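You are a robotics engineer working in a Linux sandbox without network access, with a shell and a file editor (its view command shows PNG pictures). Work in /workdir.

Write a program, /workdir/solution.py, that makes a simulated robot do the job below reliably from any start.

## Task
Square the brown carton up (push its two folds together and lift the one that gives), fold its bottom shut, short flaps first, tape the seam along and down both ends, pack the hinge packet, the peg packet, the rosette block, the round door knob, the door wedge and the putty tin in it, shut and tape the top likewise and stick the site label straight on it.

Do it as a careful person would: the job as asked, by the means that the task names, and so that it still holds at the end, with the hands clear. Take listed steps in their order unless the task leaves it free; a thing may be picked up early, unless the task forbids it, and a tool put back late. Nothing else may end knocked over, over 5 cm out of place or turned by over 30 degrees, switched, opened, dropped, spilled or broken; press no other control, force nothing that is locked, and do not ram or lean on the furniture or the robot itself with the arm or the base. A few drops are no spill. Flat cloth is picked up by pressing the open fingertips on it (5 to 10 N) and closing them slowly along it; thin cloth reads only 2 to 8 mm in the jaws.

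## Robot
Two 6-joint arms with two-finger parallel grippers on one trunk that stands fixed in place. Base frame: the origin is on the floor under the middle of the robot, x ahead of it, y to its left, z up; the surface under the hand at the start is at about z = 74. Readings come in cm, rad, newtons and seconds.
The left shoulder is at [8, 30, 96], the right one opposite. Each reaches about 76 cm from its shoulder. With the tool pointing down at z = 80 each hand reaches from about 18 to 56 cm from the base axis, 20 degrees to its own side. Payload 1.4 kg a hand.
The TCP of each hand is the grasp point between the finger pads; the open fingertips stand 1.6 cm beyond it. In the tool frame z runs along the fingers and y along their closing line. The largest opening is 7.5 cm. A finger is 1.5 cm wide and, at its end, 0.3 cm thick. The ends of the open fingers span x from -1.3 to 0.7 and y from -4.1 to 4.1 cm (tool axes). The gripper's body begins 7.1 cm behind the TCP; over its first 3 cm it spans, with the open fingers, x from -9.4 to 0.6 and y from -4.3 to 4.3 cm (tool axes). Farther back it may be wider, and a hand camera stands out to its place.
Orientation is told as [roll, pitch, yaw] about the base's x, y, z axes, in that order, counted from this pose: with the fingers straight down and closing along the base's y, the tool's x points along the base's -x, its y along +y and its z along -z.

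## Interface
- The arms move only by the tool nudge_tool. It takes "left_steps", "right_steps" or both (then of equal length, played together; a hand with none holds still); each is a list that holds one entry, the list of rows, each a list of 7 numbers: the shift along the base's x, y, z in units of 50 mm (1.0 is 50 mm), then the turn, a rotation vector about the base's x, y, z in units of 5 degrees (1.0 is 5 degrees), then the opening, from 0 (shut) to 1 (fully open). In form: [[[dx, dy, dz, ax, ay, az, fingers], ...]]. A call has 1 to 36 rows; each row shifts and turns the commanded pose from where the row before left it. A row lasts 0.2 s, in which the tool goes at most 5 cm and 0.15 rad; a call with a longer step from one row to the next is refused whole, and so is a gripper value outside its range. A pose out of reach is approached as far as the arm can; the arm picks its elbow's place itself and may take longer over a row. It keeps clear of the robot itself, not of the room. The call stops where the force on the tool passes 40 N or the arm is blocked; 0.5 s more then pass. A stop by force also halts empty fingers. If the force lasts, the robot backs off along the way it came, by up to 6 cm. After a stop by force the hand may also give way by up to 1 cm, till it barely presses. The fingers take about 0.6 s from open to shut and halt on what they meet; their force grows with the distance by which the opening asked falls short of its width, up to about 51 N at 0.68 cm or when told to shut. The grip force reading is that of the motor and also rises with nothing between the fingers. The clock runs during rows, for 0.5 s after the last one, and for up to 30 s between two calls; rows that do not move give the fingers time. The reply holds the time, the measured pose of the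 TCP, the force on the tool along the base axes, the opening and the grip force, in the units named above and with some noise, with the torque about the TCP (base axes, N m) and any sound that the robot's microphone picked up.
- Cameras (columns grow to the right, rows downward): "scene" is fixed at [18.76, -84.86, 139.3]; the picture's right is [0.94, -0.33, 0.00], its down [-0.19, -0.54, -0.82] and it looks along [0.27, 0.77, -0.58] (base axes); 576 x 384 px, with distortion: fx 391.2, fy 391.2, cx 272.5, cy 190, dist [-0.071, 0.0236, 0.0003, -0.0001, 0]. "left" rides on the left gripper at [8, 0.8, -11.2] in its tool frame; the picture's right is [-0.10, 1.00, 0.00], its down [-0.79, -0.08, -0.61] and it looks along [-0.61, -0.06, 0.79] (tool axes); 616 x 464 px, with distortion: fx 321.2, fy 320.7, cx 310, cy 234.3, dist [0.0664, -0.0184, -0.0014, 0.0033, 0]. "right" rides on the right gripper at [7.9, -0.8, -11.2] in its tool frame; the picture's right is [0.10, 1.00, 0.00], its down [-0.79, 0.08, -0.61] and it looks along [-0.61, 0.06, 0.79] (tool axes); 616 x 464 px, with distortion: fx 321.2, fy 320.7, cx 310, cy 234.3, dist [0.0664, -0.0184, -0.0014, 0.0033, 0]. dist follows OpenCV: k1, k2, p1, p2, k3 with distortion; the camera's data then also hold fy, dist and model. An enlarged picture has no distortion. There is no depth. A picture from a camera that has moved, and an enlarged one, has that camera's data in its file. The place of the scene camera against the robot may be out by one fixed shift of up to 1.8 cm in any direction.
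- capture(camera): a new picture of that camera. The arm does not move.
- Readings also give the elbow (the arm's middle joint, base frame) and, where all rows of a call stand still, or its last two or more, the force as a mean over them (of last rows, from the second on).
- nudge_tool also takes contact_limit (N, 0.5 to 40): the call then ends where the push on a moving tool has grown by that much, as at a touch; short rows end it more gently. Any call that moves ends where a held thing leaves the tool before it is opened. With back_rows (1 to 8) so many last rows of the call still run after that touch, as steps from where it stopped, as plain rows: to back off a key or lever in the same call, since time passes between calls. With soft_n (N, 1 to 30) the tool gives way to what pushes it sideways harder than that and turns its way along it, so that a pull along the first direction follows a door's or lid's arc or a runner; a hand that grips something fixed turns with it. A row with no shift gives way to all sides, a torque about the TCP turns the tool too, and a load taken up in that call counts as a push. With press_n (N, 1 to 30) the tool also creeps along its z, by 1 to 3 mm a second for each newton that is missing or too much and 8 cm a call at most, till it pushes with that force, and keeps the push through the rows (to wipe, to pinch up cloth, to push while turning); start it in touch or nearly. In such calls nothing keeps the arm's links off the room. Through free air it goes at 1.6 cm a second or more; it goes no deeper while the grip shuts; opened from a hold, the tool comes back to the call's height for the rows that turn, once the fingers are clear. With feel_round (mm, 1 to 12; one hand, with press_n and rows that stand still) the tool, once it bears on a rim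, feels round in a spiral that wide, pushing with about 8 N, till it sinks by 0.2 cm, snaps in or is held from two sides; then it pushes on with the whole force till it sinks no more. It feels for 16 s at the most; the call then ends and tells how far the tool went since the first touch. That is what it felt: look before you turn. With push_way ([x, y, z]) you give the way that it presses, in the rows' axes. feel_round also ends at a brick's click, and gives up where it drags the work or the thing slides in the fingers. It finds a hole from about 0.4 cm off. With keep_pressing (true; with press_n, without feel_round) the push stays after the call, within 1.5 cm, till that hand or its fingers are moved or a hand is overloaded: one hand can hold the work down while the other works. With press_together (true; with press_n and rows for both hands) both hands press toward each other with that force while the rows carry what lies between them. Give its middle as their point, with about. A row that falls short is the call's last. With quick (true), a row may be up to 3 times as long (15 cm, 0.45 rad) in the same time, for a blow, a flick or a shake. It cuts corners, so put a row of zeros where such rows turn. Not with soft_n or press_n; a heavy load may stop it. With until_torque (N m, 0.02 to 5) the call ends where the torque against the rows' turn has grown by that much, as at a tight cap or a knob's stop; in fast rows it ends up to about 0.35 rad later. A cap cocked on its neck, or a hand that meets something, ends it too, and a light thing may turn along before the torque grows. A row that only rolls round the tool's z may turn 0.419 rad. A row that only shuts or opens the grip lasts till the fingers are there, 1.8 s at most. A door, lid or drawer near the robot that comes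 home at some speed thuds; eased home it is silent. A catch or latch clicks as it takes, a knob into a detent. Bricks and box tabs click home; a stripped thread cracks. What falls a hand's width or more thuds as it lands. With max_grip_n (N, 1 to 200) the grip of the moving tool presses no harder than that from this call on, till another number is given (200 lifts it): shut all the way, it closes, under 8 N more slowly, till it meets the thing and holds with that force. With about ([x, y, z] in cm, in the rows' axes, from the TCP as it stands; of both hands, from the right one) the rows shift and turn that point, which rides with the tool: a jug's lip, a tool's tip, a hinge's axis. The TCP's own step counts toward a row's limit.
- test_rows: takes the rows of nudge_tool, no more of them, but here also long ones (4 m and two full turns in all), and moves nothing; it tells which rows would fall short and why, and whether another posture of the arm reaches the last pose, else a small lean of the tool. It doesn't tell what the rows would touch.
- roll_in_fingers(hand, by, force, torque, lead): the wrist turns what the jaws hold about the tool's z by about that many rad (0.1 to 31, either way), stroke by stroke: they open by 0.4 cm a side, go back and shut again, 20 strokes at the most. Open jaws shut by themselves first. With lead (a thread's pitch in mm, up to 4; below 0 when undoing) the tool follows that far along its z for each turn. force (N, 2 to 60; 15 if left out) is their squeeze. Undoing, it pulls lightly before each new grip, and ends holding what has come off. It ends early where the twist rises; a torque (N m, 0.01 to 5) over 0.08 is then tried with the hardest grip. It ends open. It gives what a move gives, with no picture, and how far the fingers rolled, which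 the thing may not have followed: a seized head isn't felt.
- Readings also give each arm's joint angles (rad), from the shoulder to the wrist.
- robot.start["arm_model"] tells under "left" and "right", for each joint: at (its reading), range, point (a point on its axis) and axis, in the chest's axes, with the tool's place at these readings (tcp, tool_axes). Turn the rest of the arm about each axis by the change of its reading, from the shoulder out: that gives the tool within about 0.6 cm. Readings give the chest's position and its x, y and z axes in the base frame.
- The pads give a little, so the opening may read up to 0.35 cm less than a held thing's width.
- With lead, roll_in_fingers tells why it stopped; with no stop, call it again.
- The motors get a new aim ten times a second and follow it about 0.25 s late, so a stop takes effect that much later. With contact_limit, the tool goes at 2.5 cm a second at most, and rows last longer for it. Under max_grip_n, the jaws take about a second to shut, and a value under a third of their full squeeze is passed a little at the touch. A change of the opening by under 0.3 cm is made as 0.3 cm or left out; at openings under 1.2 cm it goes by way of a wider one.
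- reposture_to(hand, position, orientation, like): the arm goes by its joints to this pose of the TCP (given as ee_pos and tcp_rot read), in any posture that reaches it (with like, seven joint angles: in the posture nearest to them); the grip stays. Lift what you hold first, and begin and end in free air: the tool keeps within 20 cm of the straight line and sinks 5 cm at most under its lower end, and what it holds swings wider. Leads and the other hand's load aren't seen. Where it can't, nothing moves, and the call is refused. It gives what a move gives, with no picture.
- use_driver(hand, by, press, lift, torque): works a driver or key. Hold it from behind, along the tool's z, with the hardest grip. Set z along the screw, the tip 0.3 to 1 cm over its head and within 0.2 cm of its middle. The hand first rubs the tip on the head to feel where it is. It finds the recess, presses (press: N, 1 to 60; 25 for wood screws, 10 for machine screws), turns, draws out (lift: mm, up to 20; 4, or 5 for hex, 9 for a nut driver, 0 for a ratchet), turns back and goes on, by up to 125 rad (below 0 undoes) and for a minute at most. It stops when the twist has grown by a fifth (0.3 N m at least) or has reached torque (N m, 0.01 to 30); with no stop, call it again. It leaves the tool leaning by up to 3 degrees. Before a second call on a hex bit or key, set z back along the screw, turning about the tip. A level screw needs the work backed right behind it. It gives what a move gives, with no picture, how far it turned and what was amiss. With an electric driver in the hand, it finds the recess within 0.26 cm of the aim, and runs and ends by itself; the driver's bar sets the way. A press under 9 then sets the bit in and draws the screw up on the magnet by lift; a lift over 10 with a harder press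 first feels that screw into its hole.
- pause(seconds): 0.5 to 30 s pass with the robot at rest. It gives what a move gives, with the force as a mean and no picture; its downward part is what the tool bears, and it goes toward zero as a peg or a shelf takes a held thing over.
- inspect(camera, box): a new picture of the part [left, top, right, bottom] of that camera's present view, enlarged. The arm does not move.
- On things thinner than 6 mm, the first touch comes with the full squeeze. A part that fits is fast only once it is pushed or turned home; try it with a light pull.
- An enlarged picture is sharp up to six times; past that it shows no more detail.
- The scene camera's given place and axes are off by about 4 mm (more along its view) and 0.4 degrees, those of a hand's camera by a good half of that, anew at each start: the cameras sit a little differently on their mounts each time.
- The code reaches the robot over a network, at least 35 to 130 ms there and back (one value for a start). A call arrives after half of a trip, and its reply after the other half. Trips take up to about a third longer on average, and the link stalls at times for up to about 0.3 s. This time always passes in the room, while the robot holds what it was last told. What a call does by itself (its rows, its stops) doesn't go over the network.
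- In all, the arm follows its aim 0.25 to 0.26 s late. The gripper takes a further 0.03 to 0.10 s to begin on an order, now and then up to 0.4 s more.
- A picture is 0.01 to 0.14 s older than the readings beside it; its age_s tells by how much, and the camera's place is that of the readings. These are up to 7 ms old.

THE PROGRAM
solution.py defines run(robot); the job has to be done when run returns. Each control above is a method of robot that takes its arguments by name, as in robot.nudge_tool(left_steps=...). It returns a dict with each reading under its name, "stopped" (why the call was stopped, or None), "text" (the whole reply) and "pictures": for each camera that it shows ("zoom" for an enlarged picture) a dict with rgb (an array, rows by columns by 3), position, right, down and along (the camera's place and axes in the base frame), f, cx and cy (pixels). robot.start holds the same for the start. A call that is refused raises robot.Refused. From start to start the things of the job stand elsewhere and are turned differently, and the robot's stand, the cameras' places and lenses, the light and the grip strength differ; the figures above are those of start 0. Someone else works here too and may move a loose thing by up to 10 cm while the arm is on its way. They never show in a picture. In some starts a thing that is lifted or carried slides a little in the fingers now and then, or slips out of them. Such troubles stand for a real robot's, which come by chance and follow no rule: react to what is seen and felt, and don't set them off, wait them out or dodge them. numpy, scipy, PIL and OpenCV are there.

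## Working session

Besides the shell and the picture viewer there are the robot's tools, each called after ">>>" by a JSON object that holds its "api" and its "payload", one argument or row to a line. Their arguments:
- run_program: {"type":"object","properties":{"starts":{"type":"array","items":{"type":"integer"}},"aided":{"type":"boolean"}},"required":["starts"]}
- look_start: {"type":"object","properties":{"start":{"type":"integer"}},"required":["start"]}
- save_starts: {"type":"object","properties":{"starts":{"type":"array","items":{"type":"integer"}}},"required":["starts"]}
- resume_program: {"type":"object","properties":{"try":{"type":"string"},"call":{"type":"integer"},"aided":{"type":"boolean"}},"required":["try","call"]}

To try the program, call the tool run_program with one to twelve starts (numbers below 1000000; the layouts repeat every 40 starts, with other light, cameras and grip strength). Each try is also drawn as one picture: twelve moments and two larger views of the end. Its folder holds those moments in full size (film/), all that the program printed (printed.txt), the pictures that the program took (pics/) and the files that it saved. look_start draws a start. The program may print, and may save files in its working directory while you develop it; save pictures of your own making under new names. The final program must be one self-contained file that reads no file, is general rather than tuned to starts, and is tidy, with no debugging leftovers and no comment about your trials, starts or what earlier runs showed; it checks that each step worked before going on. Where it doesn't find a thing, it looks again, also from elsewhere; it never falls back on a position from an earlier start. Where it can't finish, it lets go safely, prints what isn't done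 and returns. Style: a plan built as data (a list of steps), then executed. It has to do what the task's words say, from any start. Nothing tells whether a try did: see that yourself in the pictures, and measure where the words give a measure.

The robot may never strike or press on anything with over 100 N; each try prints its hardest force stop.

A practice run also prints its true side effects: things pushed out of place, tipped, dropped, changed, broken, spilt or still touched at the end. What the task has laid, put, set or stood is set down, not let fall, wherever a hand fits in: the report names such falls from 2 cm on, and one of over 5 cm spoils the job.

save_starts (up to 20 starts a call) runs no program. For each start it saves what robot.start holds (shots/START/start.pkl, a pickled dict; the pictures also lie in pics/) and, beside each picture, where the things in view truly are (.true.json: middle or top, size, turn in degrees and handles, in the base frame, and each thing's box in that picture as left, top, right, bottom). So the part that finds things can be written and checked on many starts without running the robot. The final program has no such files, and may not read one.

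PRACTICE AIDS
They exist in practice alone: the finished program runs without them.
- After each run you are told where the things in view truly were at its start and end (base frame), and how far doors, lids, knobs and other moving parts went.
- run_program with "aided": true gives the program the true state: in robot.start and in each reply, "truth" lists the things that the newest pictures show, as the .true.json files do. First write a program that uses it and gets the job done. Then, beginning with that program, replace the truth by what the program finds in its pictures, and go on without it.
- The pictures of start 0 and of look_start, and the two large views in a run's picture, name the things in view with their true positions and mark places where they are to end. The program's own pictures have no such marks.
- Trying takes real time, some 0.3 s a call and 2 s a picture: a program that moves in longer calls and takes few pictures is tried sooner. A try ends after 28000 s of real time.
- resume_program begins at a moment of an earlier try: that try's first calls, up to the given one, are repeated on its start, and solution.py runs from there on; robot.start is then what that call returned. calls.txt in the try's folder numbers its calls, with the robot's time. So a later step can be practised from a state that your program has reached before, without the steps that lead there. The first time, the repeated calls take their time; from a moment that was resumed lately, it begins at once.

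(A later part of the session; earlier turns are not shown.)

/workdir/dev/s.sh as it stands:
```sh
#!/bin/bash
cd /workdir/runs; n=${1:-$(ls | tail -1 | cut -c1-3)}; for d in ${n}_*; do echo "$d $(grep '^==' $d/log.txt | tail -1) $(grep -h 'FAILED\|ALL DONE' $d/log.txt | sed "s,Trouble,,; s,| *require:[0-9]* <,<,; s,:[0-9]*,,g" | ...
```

>>> {"api": "run_program", "payload": {
  "starts": [360,337,338,341,342,344,346,347],
  "aided": true
}}

```text
start 360: the program ran to its end; ended at 1746 s after 871 calls; force stops 0; side effects: none; picture: runs/134_start360/film.png
truly, at the start (base frame, cm): brown carton middle [43.5, 4.0, 74.2], turned -90.0 degrees; hinge packet middle [35.1, 28.1, 75.4], turned -179.0 degrees; brown carton inside top [39.0, 4.0, 82.8], turned -90.0 degrees; peg packet middle [32.9, 41.0, 75.7], turned -21.0 degrees; rosette block middle [62.6, 12.4, 75.2], turned -23.0 degrees; round door knob middle [46.6, 30.4, 75.9], turned 103.0 degrees; door wedge middle [59.4, 23.2, 75.5], turned -88.0 degrees; putty tin middle [63.4, 35.5, 75.7], turned -34.0 degrees; site label middle [42.0, -50.0, 81.5], turned -90.0 degrees; brown carton front bottom flap middle [34.1, 4.0, 74.2], turned to 0.0 degrees (shut 90.0, open 0.0); brown carton back bottom flap middle [34.1, -13.0, 75.2], turned to 0.0 degrees (shut 90.0, open 0.0); brown carton left bottom flap middle [34.5, 7.5, 74.9], turned to 0.0 degrees (shut 90.0, open 0.0); brown carton right bottom flap middle [34.5, -16.5, 74.5], turned to -0.0 degrees (shut 90.0, open 0.0); brown carton left wall middle [43.5, 7.5, 74.9], turned to 2.0 degrees (shut 90.0, open 0.0); brown carton back wall middle [43.5, -13.0, 75.2], turned to 178.0 degrees (shut 90.0, open 0.0); brown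 carton right wall middle [43.5, -16.5, 74.5], turned to 2.0 degrees (shut 90.0, open 0.0)
truly, at the end (base frame, cm): brown carton middle [51.7, -5.3, 79.2], turned -91.0 degrees; site label middle [38.9, -5.1, 84.5], turned 0.0 degrees; label feeder middle [44.6, -50.0, 77.7], turned -90.0 degrees; blue tape gun middle [45.2, -35.8, 76.9], turned 5.0 degrees; brown carton right wall middle [42.8, -17.6, 79.2], turned to 88.7 degrees (shut 90.0, open 0.0); brown carton right top flap middle [42.8, -13.3, 83.7], turned to 92.5 degrees (shut 90.0, open 0.0); brown carton right bottom flap middle [42.8, -13.2, 74.5], turned to 89.7 degrees (shut 90.0, open 0.0); brown carton back top flap middle [38.6, -5.5, 84.3], turned to 90.2 degrees (shut 90.0, open 0.0); brown carton back wall middle [34.3, -5.4, 79.2], turned to 91.3 degrees (shut 90.0, open 0.0); brown carton front top flap middle [47.3, -5.3, 84.3], turned to 90.1 degrees (shut 90.0, open 0.0)
truly, parts that move: brown carton front bottom flap turns from 90 (shut) to 0 (open) degrees: 0 at the start, -0.1 to 90.5 on the way, 90 at the end; brown carton back bottom flap turns from 90 (shut) to 0 (open) degrees: 0 at the start, -2.1 to 90.4 on the way, 90 at the end; brown carton left bottom flap turns from 90 (shut) to 0 (open) degrees: 0 at the start, -1.5 to 163.1 on the way, 89.8 at the end; brown carton right bottom flap turns from 90 (shut) to 0 (open) degrees: -0 at the start, -0.4 to 164.3 on the way, 89.7 at the end; brown carton left wall turns from 90 (shut) to 0 (open) degrees: 2 at the start, 2 to 130.3 on the way, 88.7 at the end; brown carton back wall turns from 90 (shut) to 0 (open) degrees: 178 at the start, 45 to 178 on the way, 91.3 at the end; brown carton right wall turns from 90 (shut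) to 0 (open) degrees: 2 at the start, 2 to 135 on the way, 88.7 at the end; brown carton back top flap turns from 90 (shut) to 0 (open) degrees: 0 at the start, -1.2 to 90.4 on the way, 90.2 at the end
Trying again to pack thing 2 of 6: the door wedge has slipped from the fingers.

start 337: the program ran to its end; ended at 1552 s after 765 calls; force stops 0; side effects: none; picture: runs/134_start337/film.png
truly, at the start (base frame, cm): brown carton middle [36.7, 9.1, 74.2], turned -63.0 degrees; hinge packet middle [36.5, 28.3, 75.4], turned -95.0 degrees; brown carton inside top [32.7, 7.0, 82.8], turned -63.0 degrees; peg packet middle [28.5, 39.9, 75.7], turned 96.0 degrees; rosette block middle [36.7, 47.2, 75.2], turned 48.0 degrees; round door knob middle [62.1, 17.9, 75.9], turned 61.0 degrees; door wedge middle [56.4, 28.1, 75.5], turned -165.0 degrees; putty tin middle [56.9, 39.3, 75.7], turned 82.0 degrees; site label middle [33.2, -46.9, 81.5], turned -122.0 degrees; brown carton front bottom flap middle [28.3, 4.8, 74.2], turned to 0.0 degrees (shut 90.0, open 0.0); brown carton left bottom flap middle [27.1, 8.1, 74.9], turned to 0.0 degrees (shut 90.0, open 0.0); brown carton back bottom flap middle [36.1, -10.3, 75.2], turned to 0.0 degrees (shut 90.0, open 0.0); brown carton left wall middle [35.1, 12.2, 74.9], turned to 2.0 degrees (shut 90.0, open 0.0); brown carton right bottom flap middle [38.0, -13.3, 74.5], turned to -0.0 degrees (shut 90.0, open 0.0); brown carton back wall middle [44.4, -6.1, 75.2], turned to 178.0 degrees (shut 90.0, open 0.0); brown carton left top flap middle [43.1, 16.3, 74.9], turned to 0.0 degrees (shut 90.0, open 0.0)
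truly, at the end (base frame, cm): brown carton middle [51.3, -4.0, 79.2], turned -89.0 degrees; site label middle [38.2, -4.5, 84.5], turned 1.0 degrees; label feeder middle [35.4, -48.3, 77.7], turned -122.0 degrees; brown carton right wall middle [42.7, -16.5, 79.2], turned to 88.6 degrees (shut 90.0, open 0.0); brown carton right top flap middle [42.6, -12.2, 83.6], turned to 93.8 degrees (shut 90.0, open 0.0); blue tape gun middle [49.9, -27.7, 76.9], turned 2.0 degrees; brown carton back top flap middle [38.2, -4.5, 84.3], turned to 90.2 degrees (shut 90.0, open 0.0); brown carton back wall middle [33.9, -4.6, 79.2], turned to 91.4 degrees (shut 90.0, open 0.0); brown carton front top flap middle [46.9, -4.0, 84.3], turned to 90.1 degrees (shut 90.0, open 0.0)
truly, parts that move: brown carton front bottom flap turns from 90 (shut) to 0 (open) degrees: 0 at the start, -0.4 to 90.5 on the way, 90 at the end; brown carton left bottom flap turns from 90 (shut) to 0 (open) degrees: 0 at the start, 0 to 164.4 on the way, 89.7 at the end; brown carton back bottom flap turns from 90 (shut) to 0 (open) degrees: 0 at the start, -2.3 to 90.4 on the way, 90 at the end; brown carton left wall turns from 90 (shut) to 0 (open) degrees: 2 at the start, 2 to 131.7 on the way, 88.6 at the end; brown carton right bottom flap turns from 90 (shut) to 0 (open) degrees: -0 at the start, -0.1 to 164.2 on the way, 89.7 at the end; brown carton back wall turns from 90 (shut) to 0 (open) degrees: 178 at the start, 45 to 178 on the way, 91.4 at the end; brown carton left top flap turns from 90 (shut) to 0 (open) degrees: 0 at the start, 0 to 140.7 on the way, 90.5 at the end; brown carton front top flap turns from 90 (shut) to 0 (open) degrees: 0 at the start, -1.7 to 90.3 on the way, 90.1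 at the end

start 338: the program ran to its end; ended at 1631 s after 813 calls; force stops 0; side effects: none; picture: runs/134_start338/film.png
truly, at the start (base frame, cm): hinge packet middle [47.7, 47.6, 75.4], turned -173.0 degrees; brown carton inside top [38.1, 17.9, 82.8], turned -87.0 degrees; peg packet middle [39.7, 37.0, 75.7], turned -154.0 degrees; rosette block middle [45.7, 59.5, 75.2], turned 140.0 degrees; round door knob middle [64.2, 55.5, 75.9], turned -17.0 degrees; door wedge middle [33.4, 52.2, 75.5], turned -61.0 degrees; putty tin middle [62.1, 31.9, 75.7], turned -133.0 degrees; site label middle [50.0, -38.0, 81.5], turned -69.0 degrees; brown carton back bottom flap middle [34.2, 0.7, 75.2], turned to 0.0 degrees (shut 90.0, open 0.0); brown carton right bottom flap middle [34.7, -2.8, 74.5], turned to -0.0 degrees (shut 90.0, open 0.0); brown carton front bottom flap middle [33.2, 17.6, 74.2], turned to 0.0 degrees (shut 90.0, open 0.0); brown carton back wall middle [43.5, 1.2, 75.2], turned to 178.0 degrees (shut 90.0, open 0.0); brown carton left bottom flap middle [33.3, 21.2, 74.9], turned to 0.0 degrees (shut 90.0, open 0.0); brown carton left wall middle [42.3, 21.7, 74.9], turned to 2.0 degrees (shut 90.0, open 0.0); brown carton back top flap middle [52.9, 1.8, 75.2], turned to 0.0 degrees (shut 90.0, open 0.0); blue tape gun middle [46.0, -17.3, 76.9], turned 8.0 degrees
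truly, at the end (base frame, cm): brown carton middle [51.7, 6.4, 79.2], turned -94.0 degrees; site label middle [38.8, 7.0, 84.5], turned -3.0 degrees; brown carton left wall middle [43.8, 19.0, 79.2], turned to 88.6 degrees (shut 90.0, open 0.0); brown carton left top flap middle [43.6, 14.6, 83.9], turned to 89.9 degrees (shut 90.0, open 0.0); label feeder middle [52.5, -37.1, 77.7], turned -69.0 degrees; brown carton back top flap middle [38.6, 6.9, 84.3], turned to 90.1 degrees (shut 90.0, open 0.0); brown carton back wall middle [34.3, 7.2, 79.2], turned to 91.4 degrees (shut 90.0, open 0.0); brown carton front top flap middle [47.4, 6.7, 84.3], turned to 90.1 degrees (shut 90.0, open 0.0); blue tape gun middle [46.7, -16.8, 76.9], turned 10.0 degrees
truly, parts that move: brown carton back bottom flap turns from 90 (shut) to 0 (open) degrees: 0 at the start, -1.3 to 90.4 on the way, 90 at the end; brown carton right bottom flap turns from 90 (shut) to 0 (open) degrees: -0 at the start, -0.3 to 164.9 on the way, 89.7 at the end; brown carton front bottom flap turns from 90 (shut) to 0 (open) degrees: 0 at the start, -0.8 to 90.4 on the way, 90 at the end; brown carton back wall turns from 90 (shut) to 0 (open) degrees: 178 at the start, 45 to 178 on the way, 91.4 at the end; brown carton left bottom flap turns from 90 (shut) to 0 (open) degrees: 0 at the start, -1.2 to 162.3 on the way, 89.7 at the end; brown carton left wall turns from 90 (shut) to 0 (open) degrees: 2 at the start, 2 to 133.2 on the way, 88.6 at the end; brown carton back top flap turns from 90 (shut) to 0 (open) degrees: 0 at the start, -0.8 to 90.3 on the way, 90.1 at the end; brown carton left top flap turns from 90 (shut) to 0 (open) degrees: 0 at the start, 0 to 140.7 on the way, 89.9 at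 the end

start 341: the program ran to its end; ended at 1559 s after 763 calls; force stops 0; side effects: none; picture: runs/134_start341/film.png
truly, at the start (base frame, cm): brown carton middle [45.7, 0.4, 74.2], turned -103.0 degrees; hinge packet middle [59.2, 24.1, 75.4], turned -45.0 degrees; brown carton inside top [41.3, 1.5, 82.8], turned -103.0 degrees; peg packet middle [27.5, 40.8, 75.7], turned 69.0 degrees; rosette block middle [39.1, 23.0, 75.2], turned -76.0 degrees; round door knob middle [48.4, 27.0, 75.9], turned 121.0 degrees; door wedge middle [43.8, 42.5, 75.5], turned -118.0 degrees; putty tin middle [59.1, 35.7, 75.7], turned -91.0 degrees; site label middle [38.1, -53.5, 81.5], turned -91.0 degrees; brown carton back bottom flap middle [32.7, -14.0, 75.2], turned to 0.0 degrees (shut 90.0, open 0.0); brown carton front bottom flap middle [36.6, 2.6, 74.2], turned to 0.0 degrees (shut 90.0, open 0.0); brown carton right bottom flap middle [32.3, -17.5, 74.5], turned to -0.0 degrees (shut 90.0, open 0.0); brown carton left bottom flap middle [37.7, 5.9, 74.9], turned to 0.0 degrees (shut 90.0, open 0.0); brown carton back wall middle [41.8, -16.1, 75.2], turned to 178.0 degrees (shut 90.0, open 0.0); brown carton right wall middle [41.0, -19.5, 74.5], turned to 2.0 degrees (shut 90.0, open 0.0); brown carton left wall middle [46.5, 3.9, 74.9], turned to 2.0 degrees (shut 90.0, open 0.0)
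truly, at the end (base frame, cm): brown carton middle [50.3, -5.2, 79.2], turned -91.0 degrees; peg packet middle [35.3, -6.0, 76.3], turned 89.0 degrees; site label middle [37.7, -5.2, 84.5], turned 1.0 degrees; label feeder middle [40.7, -53.5, 77.7], turned -91.0 degrees; blue tape gun middle [42.7, -37.8, 76.9], turned 7.0 degrees; brown carton right wall middle [41.4, -17.3, 79.2], turned to 89.4 degrees (shut 90.0, open 0.0); brown carton right top flap middle [41.4, -13.0, 83.7], turned to 92.7 degrees (shut 90.0, open 0.0); brown carton back top flap middle [37.2, -5.2, 84.3], turned to 90.3 degrees (shut 90.0, open 0.0); brown carton back wall middle [32.9, -5.1, 79.2], turned to 90.6 degrees (shut 90.0, open 0.0); brown carton front top flap middle [45.9, -5.1, 84.3], turned to 90.2 degrees (shut 90.0, open 0.0)
truly, parts that move: brown carton back bottom flap turns from 90 (shut) to 0 (open) degrees: 0 at the start, -1.9 to 90.7 on the way, 90 at the end; brown carton front bottom flap turns from 90 (shut) to 0 (open) degrees: 0 at the start, 0 to 90.7 on the way, 90 at the end; brown carton right bottom flap turns from 90 (shut) to 0 (open) degrees: -0 at the start, -1.5 to 163.8 on the way, 89.7 at the end; brown carton left bottom flap turns from 90 (shut) to 0 (open) degrees: 0 at the start, -0.2 to 163.4 on the way, 89.7 at the end; brown carton back wall turns from 90 (shut) to 0 (open) degrees: 178 at the start, 45 to 178 on the way, 90.6 at the end; brown carton right wall turns from 90 (shut) to 0 (open) degrees: 2 at the start, 2 to 135 on the way, 89.4 at the end; brown carton left wall turns from 90 (shut) to 0 (open) degrees: 2 at the start, 2 to 133.1 on the way, 89.4 at the end; brown carton back top flap turns from 90 (shut) to 0 (open)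 degrees: 0 at the start, -0.9 to 90.4 on the way, 90.3 at the end

start 342: the program ran to its end; ended at 1723 s after 874 calls; force stops 0; side effects: none; picture: runs/134_start342/film.png
truly, at the start (base frame, cm): brown carton middle [47.1, 1.4, 74.2], turned -97.0 degrees; hinge packet middle [41.7, 24.5, 75.4], turned -31.0 degrees; brown carton inside top [42.7, 1.9, 82.8], turned -97.0 degrees; peg packet middle [41.4, 39.2, 75.7], turned 99.0 degrees; rosette block middle [53.9, 31.1, 75.2], turned -66.0 degrees; round door knob middle [72.1, 23.1, 75.9], turned -94.0 degrees; door wedge middle [71.3, 33.0, 75.5], turned 173.0 degrees; putty tin middle [56.5, 41.0, 75.7], turned 75.0 degrees; site label middle [52.5, -53.5, 81.5], turned -72.0 degrees; brown carton back bottom flap middle [35.7, -14.4, 75.2], turned to 0.0 degrees (shut 90.0, open 0.0); brown carton front bottom flap middle [37.8, 2.5, 74.2], turned to 0.0 degrees (shut 90.0, open 0.0); brown carton left bottom flap middle [38.6, 5.9, 74.9], turned to 0.0 degrees (shut 90.0, open 0.0); brown carton back wall middle [45.0, -15.5, 75.2], turned to 178.0 degrees (shut 90.0, open 0.0); brown carton left wall middle [47.5, 4.9, 74.9], turned to 2.0 degrees (shut 90.0, open 0.0); brown carton back top flap middle [54.4, -16.6, 75.2], turned to 0.0 degrees (shut 90.0, open 0.0); brown carton front top flap middle [56.4, 0.2, 74.2], turned to 0.0 degrees (shut 90.0, open 0.0)
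truly, at the end (base frame, cm): brown carton middle [51.3, -2.4, 79.2], turned -87.0 degrees; site label middle [38.8, -3.0, 84.5], turned 3.0 degrees; brown carton right wall middle [43.2, -15.1, 79.2], turned to 89.0 degrees (shut 90.0, open 0.0); brown carton right top flap middle [43.0, -10.8, 83.7], turned to 93.3 degrees (shut 90.0, open 0.0); label feeder middle [55.0, -52.7, 77.7], turned -72.0 degrees; blue tape gun middle [57.9, -34.5, 76.9], turned 10.0 degrees; brown carton back top flap middle [38.3, -3.2, 84.3], turned to 90.3 degrees (shut 90.0, open 0.0); brown carton back wall middle [34.0, -3.4, 79.2], turned to 91.0 degrees (shut 90.0, open 0.0); brown carton left wall middle [42.1, 9.3, 79.2], turned to 89.0 degrees (shut 90.0, open 0.0); brown carton left top flap middle [42.4, 5.0, 83.9], turned to 90.0 degrees (shut 90.0, open 0.0); brown carton front top flap middle [47.0, -2.6, 84.3], turned to 90.1 degrees (shut 90.0, open 0.0)
truly, parts that move: brown carton back bottom flap turns from 90 (shut) to 0 (open) degrees: 0 at the start, -2.2 to 90.4 on the way, 90 at the end; brown carton front bottom flap turns from 90 (shut) to 0 (open) degrees: 0 at the start, -0.9 to 90.5 on the way, 90 at the end; brown carton left bottom flap turns from 90 (shut) to 0 (open) degrees: 0 at the start, 0 to 164.2 on the way, 89.7 at the end; brown carton back wall turns from 90 (shut) to 0 (open) degrees: 178 at the start, 45 to 178 on the way, 91 at the end; brown carton left wall turns from 90 (shut) to 0 (open) degrees: 2 at the start, 2 to 130.1 on the way, 89 at the end; brown carton back top flap turns from 90 (shut) to 0 (open) degrees: 0 at the start, -1.1 to 90.4 on the way, 90.3 at the end; brown carton front top flap turns from 90 (shut) to 0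 (open) degrees: 0 at the start, -0.1 to 90.4 on the way, 90.1 at the end; brown carton left top flap turns from 90 (shut) to 0 (open) degrees: 0 at the start, -1.2 to 140.8 on the way, 90 at the end
Trying again to lay the tape gun ready: the gun has slipped from the fingers.

start 344: the program ran to its end; ended at 1545 s after 783 calls; force stops 0; side effects: none; picture: runs/134_start344/film.png
truly, at the start (base frame, cm): brown carton middle [36.7, 21.7, 74.2], turned -68.0 degrees; hinge packet middle [34.1, 42.8, 75.4], turned -83.0 degrees; brown carton inside top [32.6, 20.1, 82.8], turned -68.0 degrees; peg packet middle [26.8, 57.1, 75.7], turned -80.0 degrees; rosette block middle [41.3, 64.6, 75.2], turned 133.0 degrees; round door knob middle [43.4, 47.2, 75.9], turned -73.0 degrees; door wedge middle [53.8, 40.9, 75.5], turned 57.0 degrees; putty tin middle [54.1, 59.6, 75.7], turned -48.0 degrees; site label middle [39.1, -31.2, 81.5], turned -97.0 degrees; brown carton back bottom flap middle [34.4, 2.5, 75.2], turned to 0.0 degrees (shut 90.0, open 0.0); brown carton back wall middle [43.1, 6.0, 75.2], turned to 178.0 degrees (shut 90.0, open 0.0); brown carton front bottom flap middle [28.1, 18.2, 74.2], turned to 0.0 degrees (shut 90.0, open 0.0); blue tape gun middle [41.8, -14.4, 76.9], turned 4.0 degrees; brown carton left bottom flap middle [27.1, 21.6, 74.9], turned to 0.0 degrees (shut 90.0, open 0.0); brown carton back top flap middle [51.8, 9.5, 75.2], turned to 0.0 degrees (shut 90.0, open 0.0); brown carton left wall middle [35.4, 25.0, 74.9], turned to 2.0 degrees (shut 90.0, open 0.0)
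truly, at the end (base frame, cm): brown carton middle [51.5, 8.6, 79.2], turned -93.0 degrees; site label middle [38.7, 8.7, 84.5], turned -1.0 degrees; label feeder middle [41.6, -31.5, 77.7], turned -97.0 degrees; brown carton left wall middle [43.4, 21.1, 79.2], turned to 89.1 degrees (shut 90.0, open 0.0); blue tape gun middle [42.5, -14.0, 76.9], turned 6.0 degrees; brown carton back top flap middle [38.4, 9.0, 84.3], turned to 90.1 degrees (shut 90.0, open 0.0); brown carton back wall middle [34.1, 9.2, 79.2], turned to 90.9 degrees (shut 90.0, open 0.0); brown carton front top flap middle [47.2, 8.8, 84.3], turned to 90.1 degrees (shut 90.0, open 0.0); brown carton right wall middle [42.2, -3.3, 79.2], turned to 89.1 degrees (shut 90.0, open 0.0)
truly, parts that move: brown carton back bottom flap turns from 90 (shut) to 0 (open) degrees: 0 at the start, -3 to 90.6 on the way, 90 at the end; brown carton back wall turns from 90 (shut) to 0 (open) degrees: 178 at the start, 45 to 178 on the way, 90.9 at the end; brown carton front bottom flap turns from 90 (shut) to 0 (open) degrees: 0 at the start, -0.5 to 90.8 on the way, 90.1 at the end; brown carton left bottom flap turns from 90 (shut) to 0 (open) degrees: 0 at the start, -0.4 to 162.7 on the way, 89.7 at the end; brown carton back top flap turns from 90 (shut) to 0 (open) degrees: 0 at the start, -0.8 to 90.3 on the way, 90.1 at the end; brown carton left wall turns from 90 (shut) to 0 (open) degrees: 2 at the start, 2 to 130.9 on the way, 89.1 at the end; brown carton left top flap turns from 90 (shut) to 0 (open) degrees: 0 at the start, 0 to 140.7 on the way, 89.9 at the end; brown carton front top flap turns from 90 (shut) to 0 (open) degrees: 0 at the start, -0.1 to 90.3 on the way, 90.1 at the end

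start 346: the program ran to its end; ended at 1582 s after 760 calls; force stops 0; side effects: none; picture: runs/134_start346/film.png
truly, at the start (base frame, cm): brown carton middle [42.5, 18.8, 74.2], turned -96.0 degrees; hinge packet middle [34.6, 55.4, 75.4], turned 30.0 degrees; brown carton inside top [38.1, 19.3, 82.8], turned -96.0 degrees; peg packet middle [31.3, 39.2, 75.7], turned -102.0 degrees; rosette block middle [40.5, 43.8, 75.2], turned 27.0 degrees; round door knob middle [50.2, 40.2, 75.9], turned 158.0 degrees; door wedge middle [61.0, 39.9, 75.5], turned -104.0 degrees; putty tin middle [62.4, 55.0, 75.7], turned 44.0 degrees; site label middle [36.3, -36.5, 81.5], turned -98.0 degrees; brown carton back bottom flap middle [31.4, 2.9, 75.2], turned to 0.0 degrees (shut 90.0, open 0.0); brown carton back wall middle [40.7, 1.9, 75.2], turned to 178.0 degrees (shut 90.0, open 0.0); brown carton left bottom flap middle [33.9, 23.2, 74.9], turned to 0.0 degrees (shut 90.0, open 0.0); brown carton front bottom flap middle [33.2, 19.8, 74.2], turned to 0.0 degrees (shut 90.0, open 0.0); brown carton back top flap middle [50.0, 0.9, 75.2], turned to 0.0 degrees (shut 90.0, open 0.0); brown carton left wall middle [42.9, 22.3, 74.9], turned to 2.0 degrees (shut 90.0, open 0.0); brown carton left top flap middle [51.8, 21.3, 74.9], turned to 0.0 degrees (shut 90.0, open 0.0)
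truly, at the end (base frame, cm): brown carton middle [51.0, 1.7, 79.2], turned -92.0 degrees; site label middle [38.3, 2.1, 84.5], turned -2.0 degrees; label feeder middle [38.8, -36.8, 77.7], turned -98.0 degrees; brown carton right wall middle [41.8, -10.3, 79.2], turned to 88.8 degrees (shut 90.0, open 0.0); brown carton left top flap middle [42.7, 9.8, 83.9], turned to 89.9 degrees (shut 90.0, open 0.0); brown carton right top flap middle [41.9, -5.9, 83.9], turned to 90.4 degrees (shut 90.0, open 0.0); blue tape gun middle [54.2, -18.4, 76.9], turned -2.0 degrees; brown carton back top flap middle [37.9, 1.9, 84.3], turned to 90.1 degrees (shut 90.0, open 0.0); brown carton right bottom flap middle [41.9, -5.9, 74.5], turned to 89.7 degrees (shut 90.0, open 0.0); brown carton back wall middle [33.6, 2.1, 79.2], turned to 91.2 degrees (shut 90.0, open 0.0)
truly, parts that move: brown carton back bottom flap turns from 90 (shut) to 0 (open) degrees: 0 at the start, -2 to 90.5 on the way, 90 at the end; brown carton back wall turns from 90 (shut) to 0 (open) degrees: 178 at the start, 45 to 178 on the way, 91.2 at the end; brown carton left bottom flap turns from 90 (shut) to 0 (open) degrees: 0 at the start, -0.9 to 163.2 on the way, 89.7 at the end; brown carton front bottom flap turns from 90 (shut) to 0 (open) degrees: 0 at the start, -0.7 to 90.4 on the way, 90 at the end; brown carton back top flap turns from 90 (shut) to 0 (open) degrees: 0 at the start, -1 to 90.3 on the way, 90.1 at the end; brown carton left wall turns from 90 (shut) to 0 (open) degrees: 2 at the start, 2 to 132.7 on the way, 88.8 at the end; brown carton left top flap turns from 90 (shut) to 0 (open) degrees: 0 at the start, 0 to 140.7 on the way, 89.9 at the end; brown carton front top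 flap turns from 90 (shut) to 0 (open) degrees: 0 at the start, -0.2 to 90.3 on the way, 90.1 at the end

start 347: the program ran to its end; ended at 1696 s after 870 calls; force stops 0; side effects: none; picture: runs/134_start347/film.png
truly, at the start (base frame, cm): brown carton middle [40.9, 11.7, 74.2], turned -56.0 degrees; hinge packet middle [30.3, 33.4, 75.4], turned -100.0 degrees; brown carton inside top [37.2, 9.2, 82.8], turned -56.0 degrees; peg packet middle [29.6, 48.6, 75.7], turned 91.0 degrees; rosette block middle [49.3, 48.2, 75.2], turned -153.0 degrees; round door knob middle [43.1, 36.0, 75.9], turned 43.0 degrees; door wedge middle [55.7, 40.3, 75.5], turned 10.0 degrees; putty tin middle [65.1, 44.5, 75.7], turned 170.0 degrees; site label middle [40.9, -41.3, 81.5], turned -88.0 degrees; brown carton left bottom flap middle [31.5, 9.6, 74.9], turned to 0.0 degrees (shut 90.0, open 0.0); brown carton front bottom flap middle [33.1, 6.5, 74.2], turned to 0.0 degrees (shut 90.0, open 0.0); brown carton left wall middle [39.0, 14.6, 74.9], turned to 2.0 degrees (shut 90.0, open 0.0); brown carton back bottom flap middle [42.6, -7.6, 75.2], turned to 0.0 degrees (shut 90.0, open 0.0); brown carton back wall middle [50.4, -2.4, 75.2], turned to 178.0 degrees (shut 90.0, open 0.0); brown carton left top flap middle [46.4, 19.7, 74.9], turned to 0.0 degrees (shut 90.0, open 0.0); brown carton front top flap middle [48.7, 17.0, 74.2], turned to 0.0 degrees (shut 90.0, open 0.0)
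truly, at the end (base frame, cm): brown carton middle [47.9, -1.7, 79.2], turned -92.0 degrees; site label middle [34.9, -0.9, 84.5], turned 1.0 degrees; label feeder middle [43.5, -41.2, 77.7], turned -88.0 degrees; brown carton right wall middle [38.9, -13.8, 79.2], turned to 88.9 degrees (shut 90.0, open 0.0); brown carton right top flap middle [39.0, -9.5, 83.8], turned to 91.1 degrees (shut 90.0, open 0.0); brown carton left wall middle [39.6, 10.6, 79.2], turned to 88.9 degrees (shut 90.0, open 0.0); brown carton left top flap middle [39.5, 6.3, 83.9], turned to 89.9 degrees (shut 90.0, open 0.0); blue tape gun middle [53.0, -22.5, 76.9], turned 0.0 degrees; brown carton back top flap middle [34.9, -1.6, 84.3], turned to 90.2 degrees (shut 90.0, open 0.0); brown carton back wall middle [30.6, -1.5, 79.2], turned to 91.1 degrees (shut 90.0, open 0.0)
truly, parts that move: brown carton left bottom flap turns from 90 (shut) to 0 (open) degrees: 0 at the start, 0 to 162.5 on the way, 89.7 at the end; brown carton front bottom flap turns from 90 (shut) to 0 (open) degrees: 0 at the start, -0.1 to 90.6 on the way, 90 at the end; brown carton left wall turns from 90 (shut) to 0 (open) degrees: 2 at the start, 2 to 131 on the way, 88.9 at the end; brown carton back bottom flap turns from 90 (shut) to 0 (open) degrees: 0 at the start, -1.8 to 90.6 on the way, 90 at the end; brown carton back wall turns from 90 (shut) to 0 (open) degrees: 178 at the start, 45 to 178 on the way, 91.1 at the end; brown carton left top flap turns from 90 (shut) to 0 (open) degrees: 0 at the start, -0.2 to 140.8 on the way, 89.9 at the end; brown carton front top flap turns from 90 (shut) to 0 (open) degrees: 0 at the start, 0 to 90.4 on the way, 90.1 at the end; brown carton back top flap turns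 from 90 (shut) to 0 (open) degrees: 0 at the start, -1 to 90.3 on the way, 90.2 at the end
Trying again to pack thing 2 of 6: the rosette block has slipped from the fingers.
```

```bash
cd /workdir; dev/s.sh 134
```

```text
134_start337 == 63 let_go t=1551.9 call=765 cpu=0 mb=548 ALL DONE
134_start338 == 63 let_go t=1631.2 call=813 cpu=0 mb=494 ALL DONE
134_start341 == 63 let_go t=1559.4 call=763 cpu=0 mb=484 ALL DONE
134_start342 == 63 let_go t=1723.2 call=874 cpu=0 mb=466 FAILED in 2 park_gun t=130 call=58 ('the gun has slipped from the fingers')  | lose < send < send < move < go < take_gun < park_gun
ALL DONE
134_start344 == 63 let_go t=1545.1 call=783 cpu=0 mb=517 ALL DONE
134_start346 == 63 let_go t=1582.4 call=760 cpu=0 mb=504 ALL DONE
134_start347 == 63 let_go t=1696.2 call=870 cpu=0 mb=491 FAILED in 30 pack_one t=738 call=351 ('the rosette block has slipped from the fingers')  | lose < send < send < move < travel < approach < put_in < pa
ALL DONE
134_start360 == 63 let_go t=1745.5 call=871 cpu=0 mb=524 FAILED in 30 pack_one t=755 call=364 ('the door wedge has slipped from the fingers')  | lose < send < send < move < travel < approach < put_in < pack_
ALL DONE
```

```bash
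cd /workdir; cat dev/fin.py; python3 dev/fin.py tmp/clean_2.py; wc -l tmp/clean_2.py; python3 -m pyflakes tmp/clean_2.py 2>&1 | head; grep -n "spy\|note(\|seen(\|show(\|truth\|open(\|'target'\|'tag'" tmp/clean_2.py; awk 'length>140' tmp/clean_2.py | wc -l; awk '{ if (length>m) m=length } END {print m}' tmp/clean_2.py; sed -n '/^# -* .*survey\|^# -* .*calib\|^# -* .*camera/,/^# -* the things and the room/p' tmp/clean_2.py
```

```text
"""python3 dev/fin.py [out] : the tidy program, without the dev calls"""
import glob,re,sys,ast
src=''.join(open(f).read() for f in sorted(glob.glob('/workdir/src/*.py')))
DEV=re.compile(r"(spy|spy_nip|spy_gun|spy_item|spy_label|spy_view|show|note|seen)\(|bot\.known\['target'\] =|bot\.look\('right'\)$")
out=[]
for line in src.split('\n'):
    ind=re.match(' *',line)[0]; parts=line.strip().split('; ')
    if DEV.match(parts[0]) or (len(parts)>1 and any(DEV.match(p) for p in parts)):
        keep=[p for p in parts if not DEV.match(p)]
        out+= [ind+p for p in keep]
    else: out.append(line)
text='\n'.join(out); ast.parse(text)
assert not re.search(r"\b(spy\w*|show|note)\(|[^.\w]seen\(|'target'",text)
open(sys.argv[1] if sys.argv[1:] else '/workdir/solution.py','w').write(text); print(len(out),'lines, longest',max(map(len,out)))
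2531 lines, longest 144
2530 tmp/clean_2.py
python3.13: No module named pyflakes
2
144
# ---------------------------------------------------------------- calibration

OFFSET_SPREAD = np.radians([1.5, 1.0, 1.0, 3.0, 2.0, 2.0])


def features(view, cell=0.1):
    """Distinct spots of a picture, described as they look from straight above."""
    grid = sheet(np.arange(20, 90, cell), np.arange(-65, 70, cell), TABLE + 1.5)
    image = view.sample(cv2.cvtColor(view.rgb, cv2.COLOR_RGB2GRAY), grid)
    valid = cv2.erode((view.sample(view.free, grid) > 250).astype(np.uint8), np.ones((9, 9), np.uint8))
    left, top, width, height = cv2.boundingRect(valid)
    part = np.s_[top:top + height, left:left + width]
    spots, looks = cv2.SIFT_create(1500, contrastThreshold=0.015).detectAndCompute(image[part], valid[part])
    if len(spots) < 2:
        return None
    places = grid[top, left] + np.array([s.pt for s in spots]) @ np.array([Y, X]) * cell
    rays = (places - view.eye) @ view.axes
    return dict(places=places, looks=looks, rays=rays[:, :2] / rays[:, 2:], angles=np.array([s.angle for s in spots]))


def matches(a, b):
    """Index pairs of the spots that two pictures share."""
    cost = (a['looks'] ** 2).sum(1)[:, None] + (b['looks'] ** 2).sum(1) - 2 * a['looks'] @ b['looks'].T
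    cost[np.abs(wrap(a['angles'][:, None] - b['angles'])) > 25] = 1e6
    cost[cdist(a['places'], b['places']) > 9] = 1e6
    two = np.argpartition(cost, 1, axis=1)[:, :2]
    i, j = np.arange(len(two)), two[:, 0]
    good = (cost[i, j] < 0.6 * cost[i, two[:, 1]]) & (cost[i, j] < 260 ** 2) & (cost.argmin(0)[j] == i)
    pairs = np.column_stack([i, j])[good]
    if len(pairs) >= 8:
        _, fits = cv2.findHomography(a['places'][pairs[:, 0], :2], b['places'][pairs[:, 1], :2], cv2.RANSAC, 1.2)
        if fits is not None and fits.sum() >= 8:
            return pairs[fits.ravel() > 0]
    return pairs[:0]


def tracks(views):
    """For each sighting of a spot that several pictures share: picture, spot, ray and first guess of its place."""
    found = [(k, f) for k, f in enumerate(map(features, views)) if f]
    starts = np.cumsum([0] + [len(f['rays']) for _, f in found])
    links = np.vstack([matches(found[a][1], found[b][1]) + starts[[a, b]] for a in range(len(found)) for b in range(a)])
    spot = connected_components(coo_matrix((np.ones(len(links)), links.T), (starts[-1],) * 2), directed=False)[1]
    picture = np.repeat([k for k, _ in found], np.diff(starts))
    count = np.bincount(spot)
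    once = np.bincount(np.unique(spot * len(views) + picture) // len(views)) == count
    use = ((count > 1) & once)[spot]
    rays, places = (np.vstack([f[key] for _, f in found])[use] for key in ('rays', 'places'))
    return picture[use], np.unique(spot[use], return_inverse=True)[1], rays, places


def summed(index, values):
    total = np.zeros((index.max() + 1, *values.shape[1:]))
    np.add.at(total, index, values)
    return total


def adjust(views):
    """The joints' offsets and the cameras' mounts with which all pictures agree best (bundle adjustment).

    Each hand picture also gets a little play of its own, for the backlash of the joints.
    """
    picture, spot, rays, places = tracks(views)
    slots = np.array([12 * HANDS.index(view.camera) for view in views])
    spread = np.r_[np.tile(np.r_[OFFSET_SPREAD, 0.15, 0.15, 0.4, [0.003] * 3], 2), np.tile([0.05] * 3 + [0.0025] * 3, len(views))]
    points = summed(spot, places) / np.bincount(spot)[:, None]
    x = np.zeros(len(spread))
    play = x[24:].reshape(-1, 6)
    for round_ in range(30):
        moves = np.zeros((len(views), 6, len(x)))
        for k, (view, slot) in enumerate(zip(views, slots)):
            moves[k, :, slot:slot + 12] = view.correct(x[slot:slot + 6], x[slot + 6:slot + 12] + play[k])
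            moves[k, :, 24 + 6 * k:30 + 6 * k] = moves[k, :, slot + 6:slot + 12]
        eyes, axes = np.array([v.eye for v in views])[picture], np.array([v.axes for v in views])[picture]
        away = points[spot] - eyes
        seen = np.einsum('kij,ki->kj', axes, away)
        miss = (seen[:, :2] / seen[:, 2:] - rays) * 320
        weight = 1 / (1 + (norm(miss) / max(0.8, 20 * 0.7 ** round_)) ** 2)
        by_point = axes.transpose(0, 2, 1)[:, :2] - (seen[:, :2] / seen[:, 2:])[:, :, None] * axes[:, None, :, 2]
        by_point *= (320 / seen[:, 2:])[:, :, None]
        by_x = np.concatenate([-by_point, np.cross(by_point, away[:, None])], 2) @ moves[picture]
        weighted = (by_point * weight[:, None, None]).transpose(0, 2, 1)
        firm, pull, mixed = (summed(spot, weighted @ m) for m in (by_point, miss[:, :, None], by_x))
        firm[:, 2, 2] += max(1e-4, 0.3 * 0.5 ** round_)
        give = np.linalg.inv(firm + 1e-5 * np.eye(3))
        root = np.repeat(np.sqrt(weight), 2)
        flat, shared = by_x.reshape(-1, len(x)) * root[:, None], mixed.reshape(-1, len(x)).T
        normal = flat.T @ flat - shared @ (give @ mixed).reshape(-1, len(x)) + np.diag(spread ** -2)
        slope = flat.T @ (miss.ravel() * root) - shared @ (give @ pull).ravel() + x * spread ** -2
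        change = -np.linalg.solve(normal, slope)
        points -= (give @ (pull + (mixed @ change)[..., None]))[..., 0]
        x += change
    agreeing = np.bincount(slots[picture][norm(miss) < 1.5] // 12, minlength=2)
    return x[:24].reshape(2, 2, 6), agreeing.min()


SURVEY = [(25, 30, 65, 70, 105, 35), (25, -10, 100, 70, 85, 75), (-25, 15, 115, 65, 45, 95), (10, 10, 125, 10, 55, 75),
          (25, 35, 85, 70, 125, -65), (-20, 25, 60, 75, 85, -90), (20, 20, 75, 75, 75, -70),
          (25, -15, 120, 55, 80, -95), (-20, -5, 125, 40, 90, -45), (-40, 10, 80, 65, 85, -25), (-45, -5, 95, 82, 90, -45)]
REST = (-25, -15, 115, 65, 90, -20)
ASIDE = (-50, -15, 115, 65, 90, -20)


def posture(hand, degrees):
    return chain(hand, np.radians(degrees))[:2]


def to_posture(bot, degrees, opening=1.0):
    bot.both(lambda h: [(*pose, opening) for pose in swing(h, bot.arm[h].aim, posture(h, degrees), 3)],
             step=4.5, turn_step=0.14, rest=1)


def calibrate(bot):
    """Looks over the table from many postures and finds from the pictures what the readings are off by."""
    views = []
    to_posture(bot, REST)
    for degrees in SURVEY:
        to_posture(bot, degrees)
        views += [bot.look(h) for h in HANDS]
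    found, agreeing = adjust(views)
    require(agreeing > 150, 'the pictures of the table do not fit together')
    for arm, (offset, mount) in zip(bot.arm.values(), found):
        own = [view for view in views if view.camera == arm.hand]
        arm.offset, arm.mount, arm.table = offset, mount, table_tones(own)
        arm.aim = arm.pose()
        for view in own:
            view.table = arm.table
    bot.known['survey'] = views
    to_posture(bot, REST)


# ---------------------------------------------------------------- the things and the room between them
```

```bash
cd /workdir; cat src/d_fit.py; grep -n "#" tmp/clean_2.py
```

```text
# ---------------------------------------------------------------- fitting shapes to pictures

# Each paint: its tones less those of the table, then how much its brightness, strength and hue may differ.
PAINTS = {'table': (-0.1, 0.001, 0, 0.45, 0.06, 0.07), 'card': (0.0, 0.092, -0.168, 1.1, 0.135, 0.06),
          'blue': (-0.15, -0.35, 0.45, 1.0, 0.35, 0.2), 'green': (-0.3, -0.42, -0.23, 1.0, 0.3, 0.17),
          'mahogany': (-0.15, 0.28, -0.18, 0.9, 0.17, 0.075), 'orange': (-0.25, 0.29, -0.59, 1.0, 0.32, 0.125),
          'pine': (0.35, 0.09, -0.21, 0.75, 0.135, 0.06), 'red': (-0.2, 0.72, -0.1, 1.0, 0.52, 0.16),
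          'black': (-0.85, 0.01, 0.02, 0.5, 0.12, 0.12), 'white': (0.75, -0.06, 0.05, 0.35, 0.18, 0.13)}


def tones(rgb):
    """Brightness, redness and blueness of each pixel, on a scale of logarithms."""
    r, g, b = np.moveaxis(np.log(np.asarray(rgb, np.float32) + 6), -1, 0)
    return np.stack([(r + g + b) / 3, r - g, b - g], -1)


def edge_field(view):
    """Each edge of a picture as a thin line of vectors that tell its strength and twice its direction."""
    image = cv2.GaussianBlur(tones(view.rgb) * np.float32([1, 2, 2]), (0, 0), 1.2)
    dx, dy = (np.int16(cv2.Sobel(image, -1, *order) * 500) for order in ((1, 0), (0, 1)))
    gx, gy = dx.astype(np.float32), dy.astype(np.float32)
    field = np.stack([(gy * gy - gx * gx).sum(-1), (-2 * gx * gy).sum(-1)], -1)
    faint = max(130.0, 2.5 * np.sqrt(np.median(norm(field)[view.free > 0])))
    lines = (cv2.Canny(dx, dy, 0.4 * faint, 0.6 * faint, L2gradient=True) > 0) & (view.free > 0)
    return np.float32(field / (norm(field) + faint ** 2)[..., None] * lines[..., None])


def likeness(tone, paint):
    """From -1 to 1: how well tones, counted from those of the table, suit a paint."""
    middle, leeway = np.reshape(PAINTS[paint], (2, 3))
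    off = (tone - np.float32(middle)) @ np.float32(turn(X, heading(middle[1:])) / leeway)
    return 2 / (1 + (off ** 2).sum(-1) ** 2) - 1


def first_hit(eye, points, faces):
    """How far toward each point the line of sight gets before it meets a face (1: at the point)."""
    rays, sides = points - eye, np.cross(faces - eye, np.roll(faces, -1, 1) - eye)
    within = (rays @ sides.reshape(-1, 3).T).reshape(len(rays), -1, 4)
    normals = np.cross(faces[:, 2] - faces[:, 0], faces[:, 3] - faces[:, 1])
    share = ((faces[:, 0] - eye) * normals).sum(-1) / (rays @ normals.T + 1e-9)
    return np.where(((within >= 0).all(-1) | (within <= 0).all(-1)) & (share > 0), share, np.inf).min(-1)


class Probe:
    """Short strokes on the edges of a thing and spots on its faces, with which pictures are tested for it."""

    def __init__(self, thing):
        faces, edges, paints = thing.shape()
        self.step = np.clip(norm(edges[:, 1] - edges[:, 0]).sum() / 300, 0.8, 2.0)
        counts = np.ceil(norm(edges[:, 1] - edges[:, 0]) / self.step).astype(int)
        self.edge = np.repeat(np.arange(len(edges)), counts)
        self.share = np.concatenate([(np.arange(n) + 0.5) / n for n in counts])[:, None]
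        shares = (0.12, 0.5, 0.88) if len(faces) < 25 else (0.25, 0.75)
        self.blend = np.array([((1 - u) * (1 - v), u * (1 - v), u * v, (1 - u) * v) for u in shares for v in shares])
        self.paints = np.repeat(paints, len(self.blend))
        self.length = (norm(edges[:, 1] - edges[:, 0]) / np.maximum(counts, 1))[self.edge]

    def points(self, thing):
        """The middles of the strokes, a point a little along each, and the spots."""
        faces, edges, _ = thing.shape()
        a, b = edges[self.edge].transpose(1, 0, 2)
        middles = a + (b - a) * self.share
        return np.vstack([middles, middles + (b - a) * 0.02, (self.blend @ faces).reshape(-1, 3)])

    def weights(self, thing, view, others):
        """How much each stroke and spot counts in a picture, and which strokes lie on the thing's outline."""
        faces, n = thing.shape()[0], len(self.edge)
        points = self.points(thing)
        rays = points - view.eye
        shown = first_hit(view.eye, points, np.vstack([faces, *others])) > 1 - 0.1 / norm(rays)
        shown &= view.sample(view.free, points[None])[0] > 0
        across = np.cross(points[n:2 * n] - points[:n], rays[:n])
        seen = norm(across) / (norm(points[n:2 * n] - points[:n]) * norm(rays[:n]) + 1e-9)
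        across *= 0.5 / (norm(across)[:, None] + 1e-9)
        outline = np.any([np.isinf(first_hit(view.eye, points[:n] + s * across, faces)) for s in (1, -1)], 0)
        normals = np.repeat(np.cross(faces[:, 2] - faces[:, 0], faces[:, 3] - faces[:, 1]), len(self.blend), 0)
        area = np.abs((normals * rays[2 * n:]).sum(-1)) / norm(rays[2 * n:])
        return shown[:n] * seen * self.length * np.where(outline, 1, 0.6), shown[2 * n:] * area * self.paints.astype(bool), outline

    def test(self, view, points, blur, strokes, spots):
        """For many placings of the points: how well each chosen stroke meets an edge and each spot its paint."""
        n, width = len(self.edge), max(0.9, blur * view.lens[0, 0] / norm(points[0].mean(0) - view.eye))
        parts = np.array_split(points[:, np.r_[strokes, strokes + n, spots + 2 * n]], len(points) // 40)
        pixels = np.nan_to_num(np.vstack([np.float32(view.project(part)) for part in parts]), nan=-99)
        at, along, spot = np.split(pixels, [len(strokes), 2 * len(strokes)], 1)
        way = (along - at).view(np.complex64)[..., 0] ** 2
        field = view.blurred('edges', width, at) * 2.5 * width
        met = np.clip((field[..., 0] * way.real + field[..., 1] * way.imag) / (np.abs(way) + 1e-12), -0.3, 1)
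        suited = np.zeros(spot.shape[:2])
        for paint in set(self.paints[spots]):
            suited[:, self.paints[spots] == paint] = view.blurred(paint, width, spot[:, self.paints[spots] == paint])
        return met, suited


def merit_of(edges, paint, length, dull):
    """Above 0 where a long enough outline shows as edges and the faces show in their paint."""
    return min(edges - 0.22, (paint - dull) / 2, (length - 8) / 40, 0.06) + 0.1 * (edges + paint - 1)


def fit(thing, views, spread, others=(), paint=1.0):
    """Shifts, turns and bends a thing, by about the given spreads, till it best suits the pictures; returns it with its merit."""
    probe, chance, spread = Probe(thing), np.random.default_rng(1), np.r_[spread, np.zeros(8 - len(spread))]
    free, others = np.flatnonzero(spread), [other.shape()[0] for other in others]
    dull = 0.3 if isinstance(thing, Carton) and thing.skew > -80 else 0.45
    crowd = chance.normal(size=(2000, 8)) * spread * chance.choice([0.2, 0.5, 1], (2000, 1))
    best = crowd[0] = np.zeros(8)
    for blur in np.geomspace(np.clip(spread[0] / 3, 0.6, 1.6), 0.1, 13):
        now, change = thing.varied(best), crowd - best
        base = probe.points(now)
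        terms, ways, unit_ = [np.ones(len(crowd))], [base], np.zeros(8)
        for k in free:
            if k < 2:
                terms, ways, unit_[k] = terms + [change[:, k]], ways + [0 * base + np.eye(3)[k]], 1
            else:
                half, whole = (probe.points(now.varied(np.eye(8)[k] * angle)) - base for angle in (20, 40))
                sine, bow = np.tensordot(np.linalg.inv([[sin(a), 1 - cos(a)] for a in (20, 40)]), [half, whole], 1)
                terms, ways = terms + [sin(change[:, k]), 1 - cos(change[:, k])], ways + [sine, bow]
                unit_[k] = 90 / max(norm(sine).max(), 2.0)
        points = np.tensordot(np.float32(terms).T, np.float32(ways), 1)
        edges, faces, totals = np.zeros((len(crowd), 2)), np.zeros(len(crowd)), np.full(3, 1e-6)
        for view in views:
            on_edges, on_faces, outline = probe.weights(now, view, others)
            strokes, spots = np.flatnonzero(on_edges), np.flatnonzero(on_faces * paint)
            if len(strokes):
                met, suited = probe.test(view, points, blur, strokes, spots)
                weights = np.column_stack([on_edges, on_edges * outline])[strokes]
                edges, faces, totals = edges + met @ weights, faces + suited @ on_faces[spots], totals + [*weights.sum(0), on_faces.sum()]
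        score = edges[:, 0] / totals[0] + paint * faces / totals[2] - 0.004 * ((crowd[:, free] / spread[free]) ** 2).sum(1)
        order = np.argsort(-score)
        best, merit = crowd[order[0]], merit_of(edges[order[0], 1] / totals[1], (1 + faces[order[0]] / totals[2]) / 2, totals[1], dull)
        steps = chance.normal(size=(300, 8)) * (chance.random((300, 8)) < 0.55) * unit_ * blur * chance.choice([0.3, 0.8, 2], (300, 1))
        steps[:, 4:] += chance.normal(size=(300, 4)) * spread[4:] * (chance.random((300, 4)) < 0.08)
        crowd = np.vstack([crowd[order[:10]], crowd[order[np.int32(chance.exponential(40 * blur, 300)) % 300]] + steps])
    return thing.varied(best), merit
41:# ---------------------------------------------------------------- geometry
103:# ---------------------------------------------------------------- the arms
399:# ---------------------------------------------------------------- pictures
477:# ---------------------------------------------------------------- calibration
607:# ---------------------------------------------------------------- the things and the room between them
896:# ---------------------------------------------------------------- fitting shapes to pictures
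898:# Each paint: its tones less those of the table, then how much its brightness, strength and hue may differ.
1032:# ---------------------------------------------------------------- finding the things
1277:# ---------------------------------------------------------------- making up the carton
1575:# ---------------------------------------------------------------- turning the carton
1646:# ---------------------------------------------------------------- the tape gun
1926:# ---------------------------------------------------------------- packing
1928:# Where each thing goes, across and along the carton, what it lies on, and how far it is slid along to get there.
1929:# The short flaps must be able to dip in.
2238:# ---------------------------------------------------------------- the label
2372:# ---------------------------------------------------------------- putting things right after trouble
2428:# ---------------------------------------------------------------- the plan
2481:# Each stage is an aim and its steps; each step is a condition, an action and the action's arguments.
```

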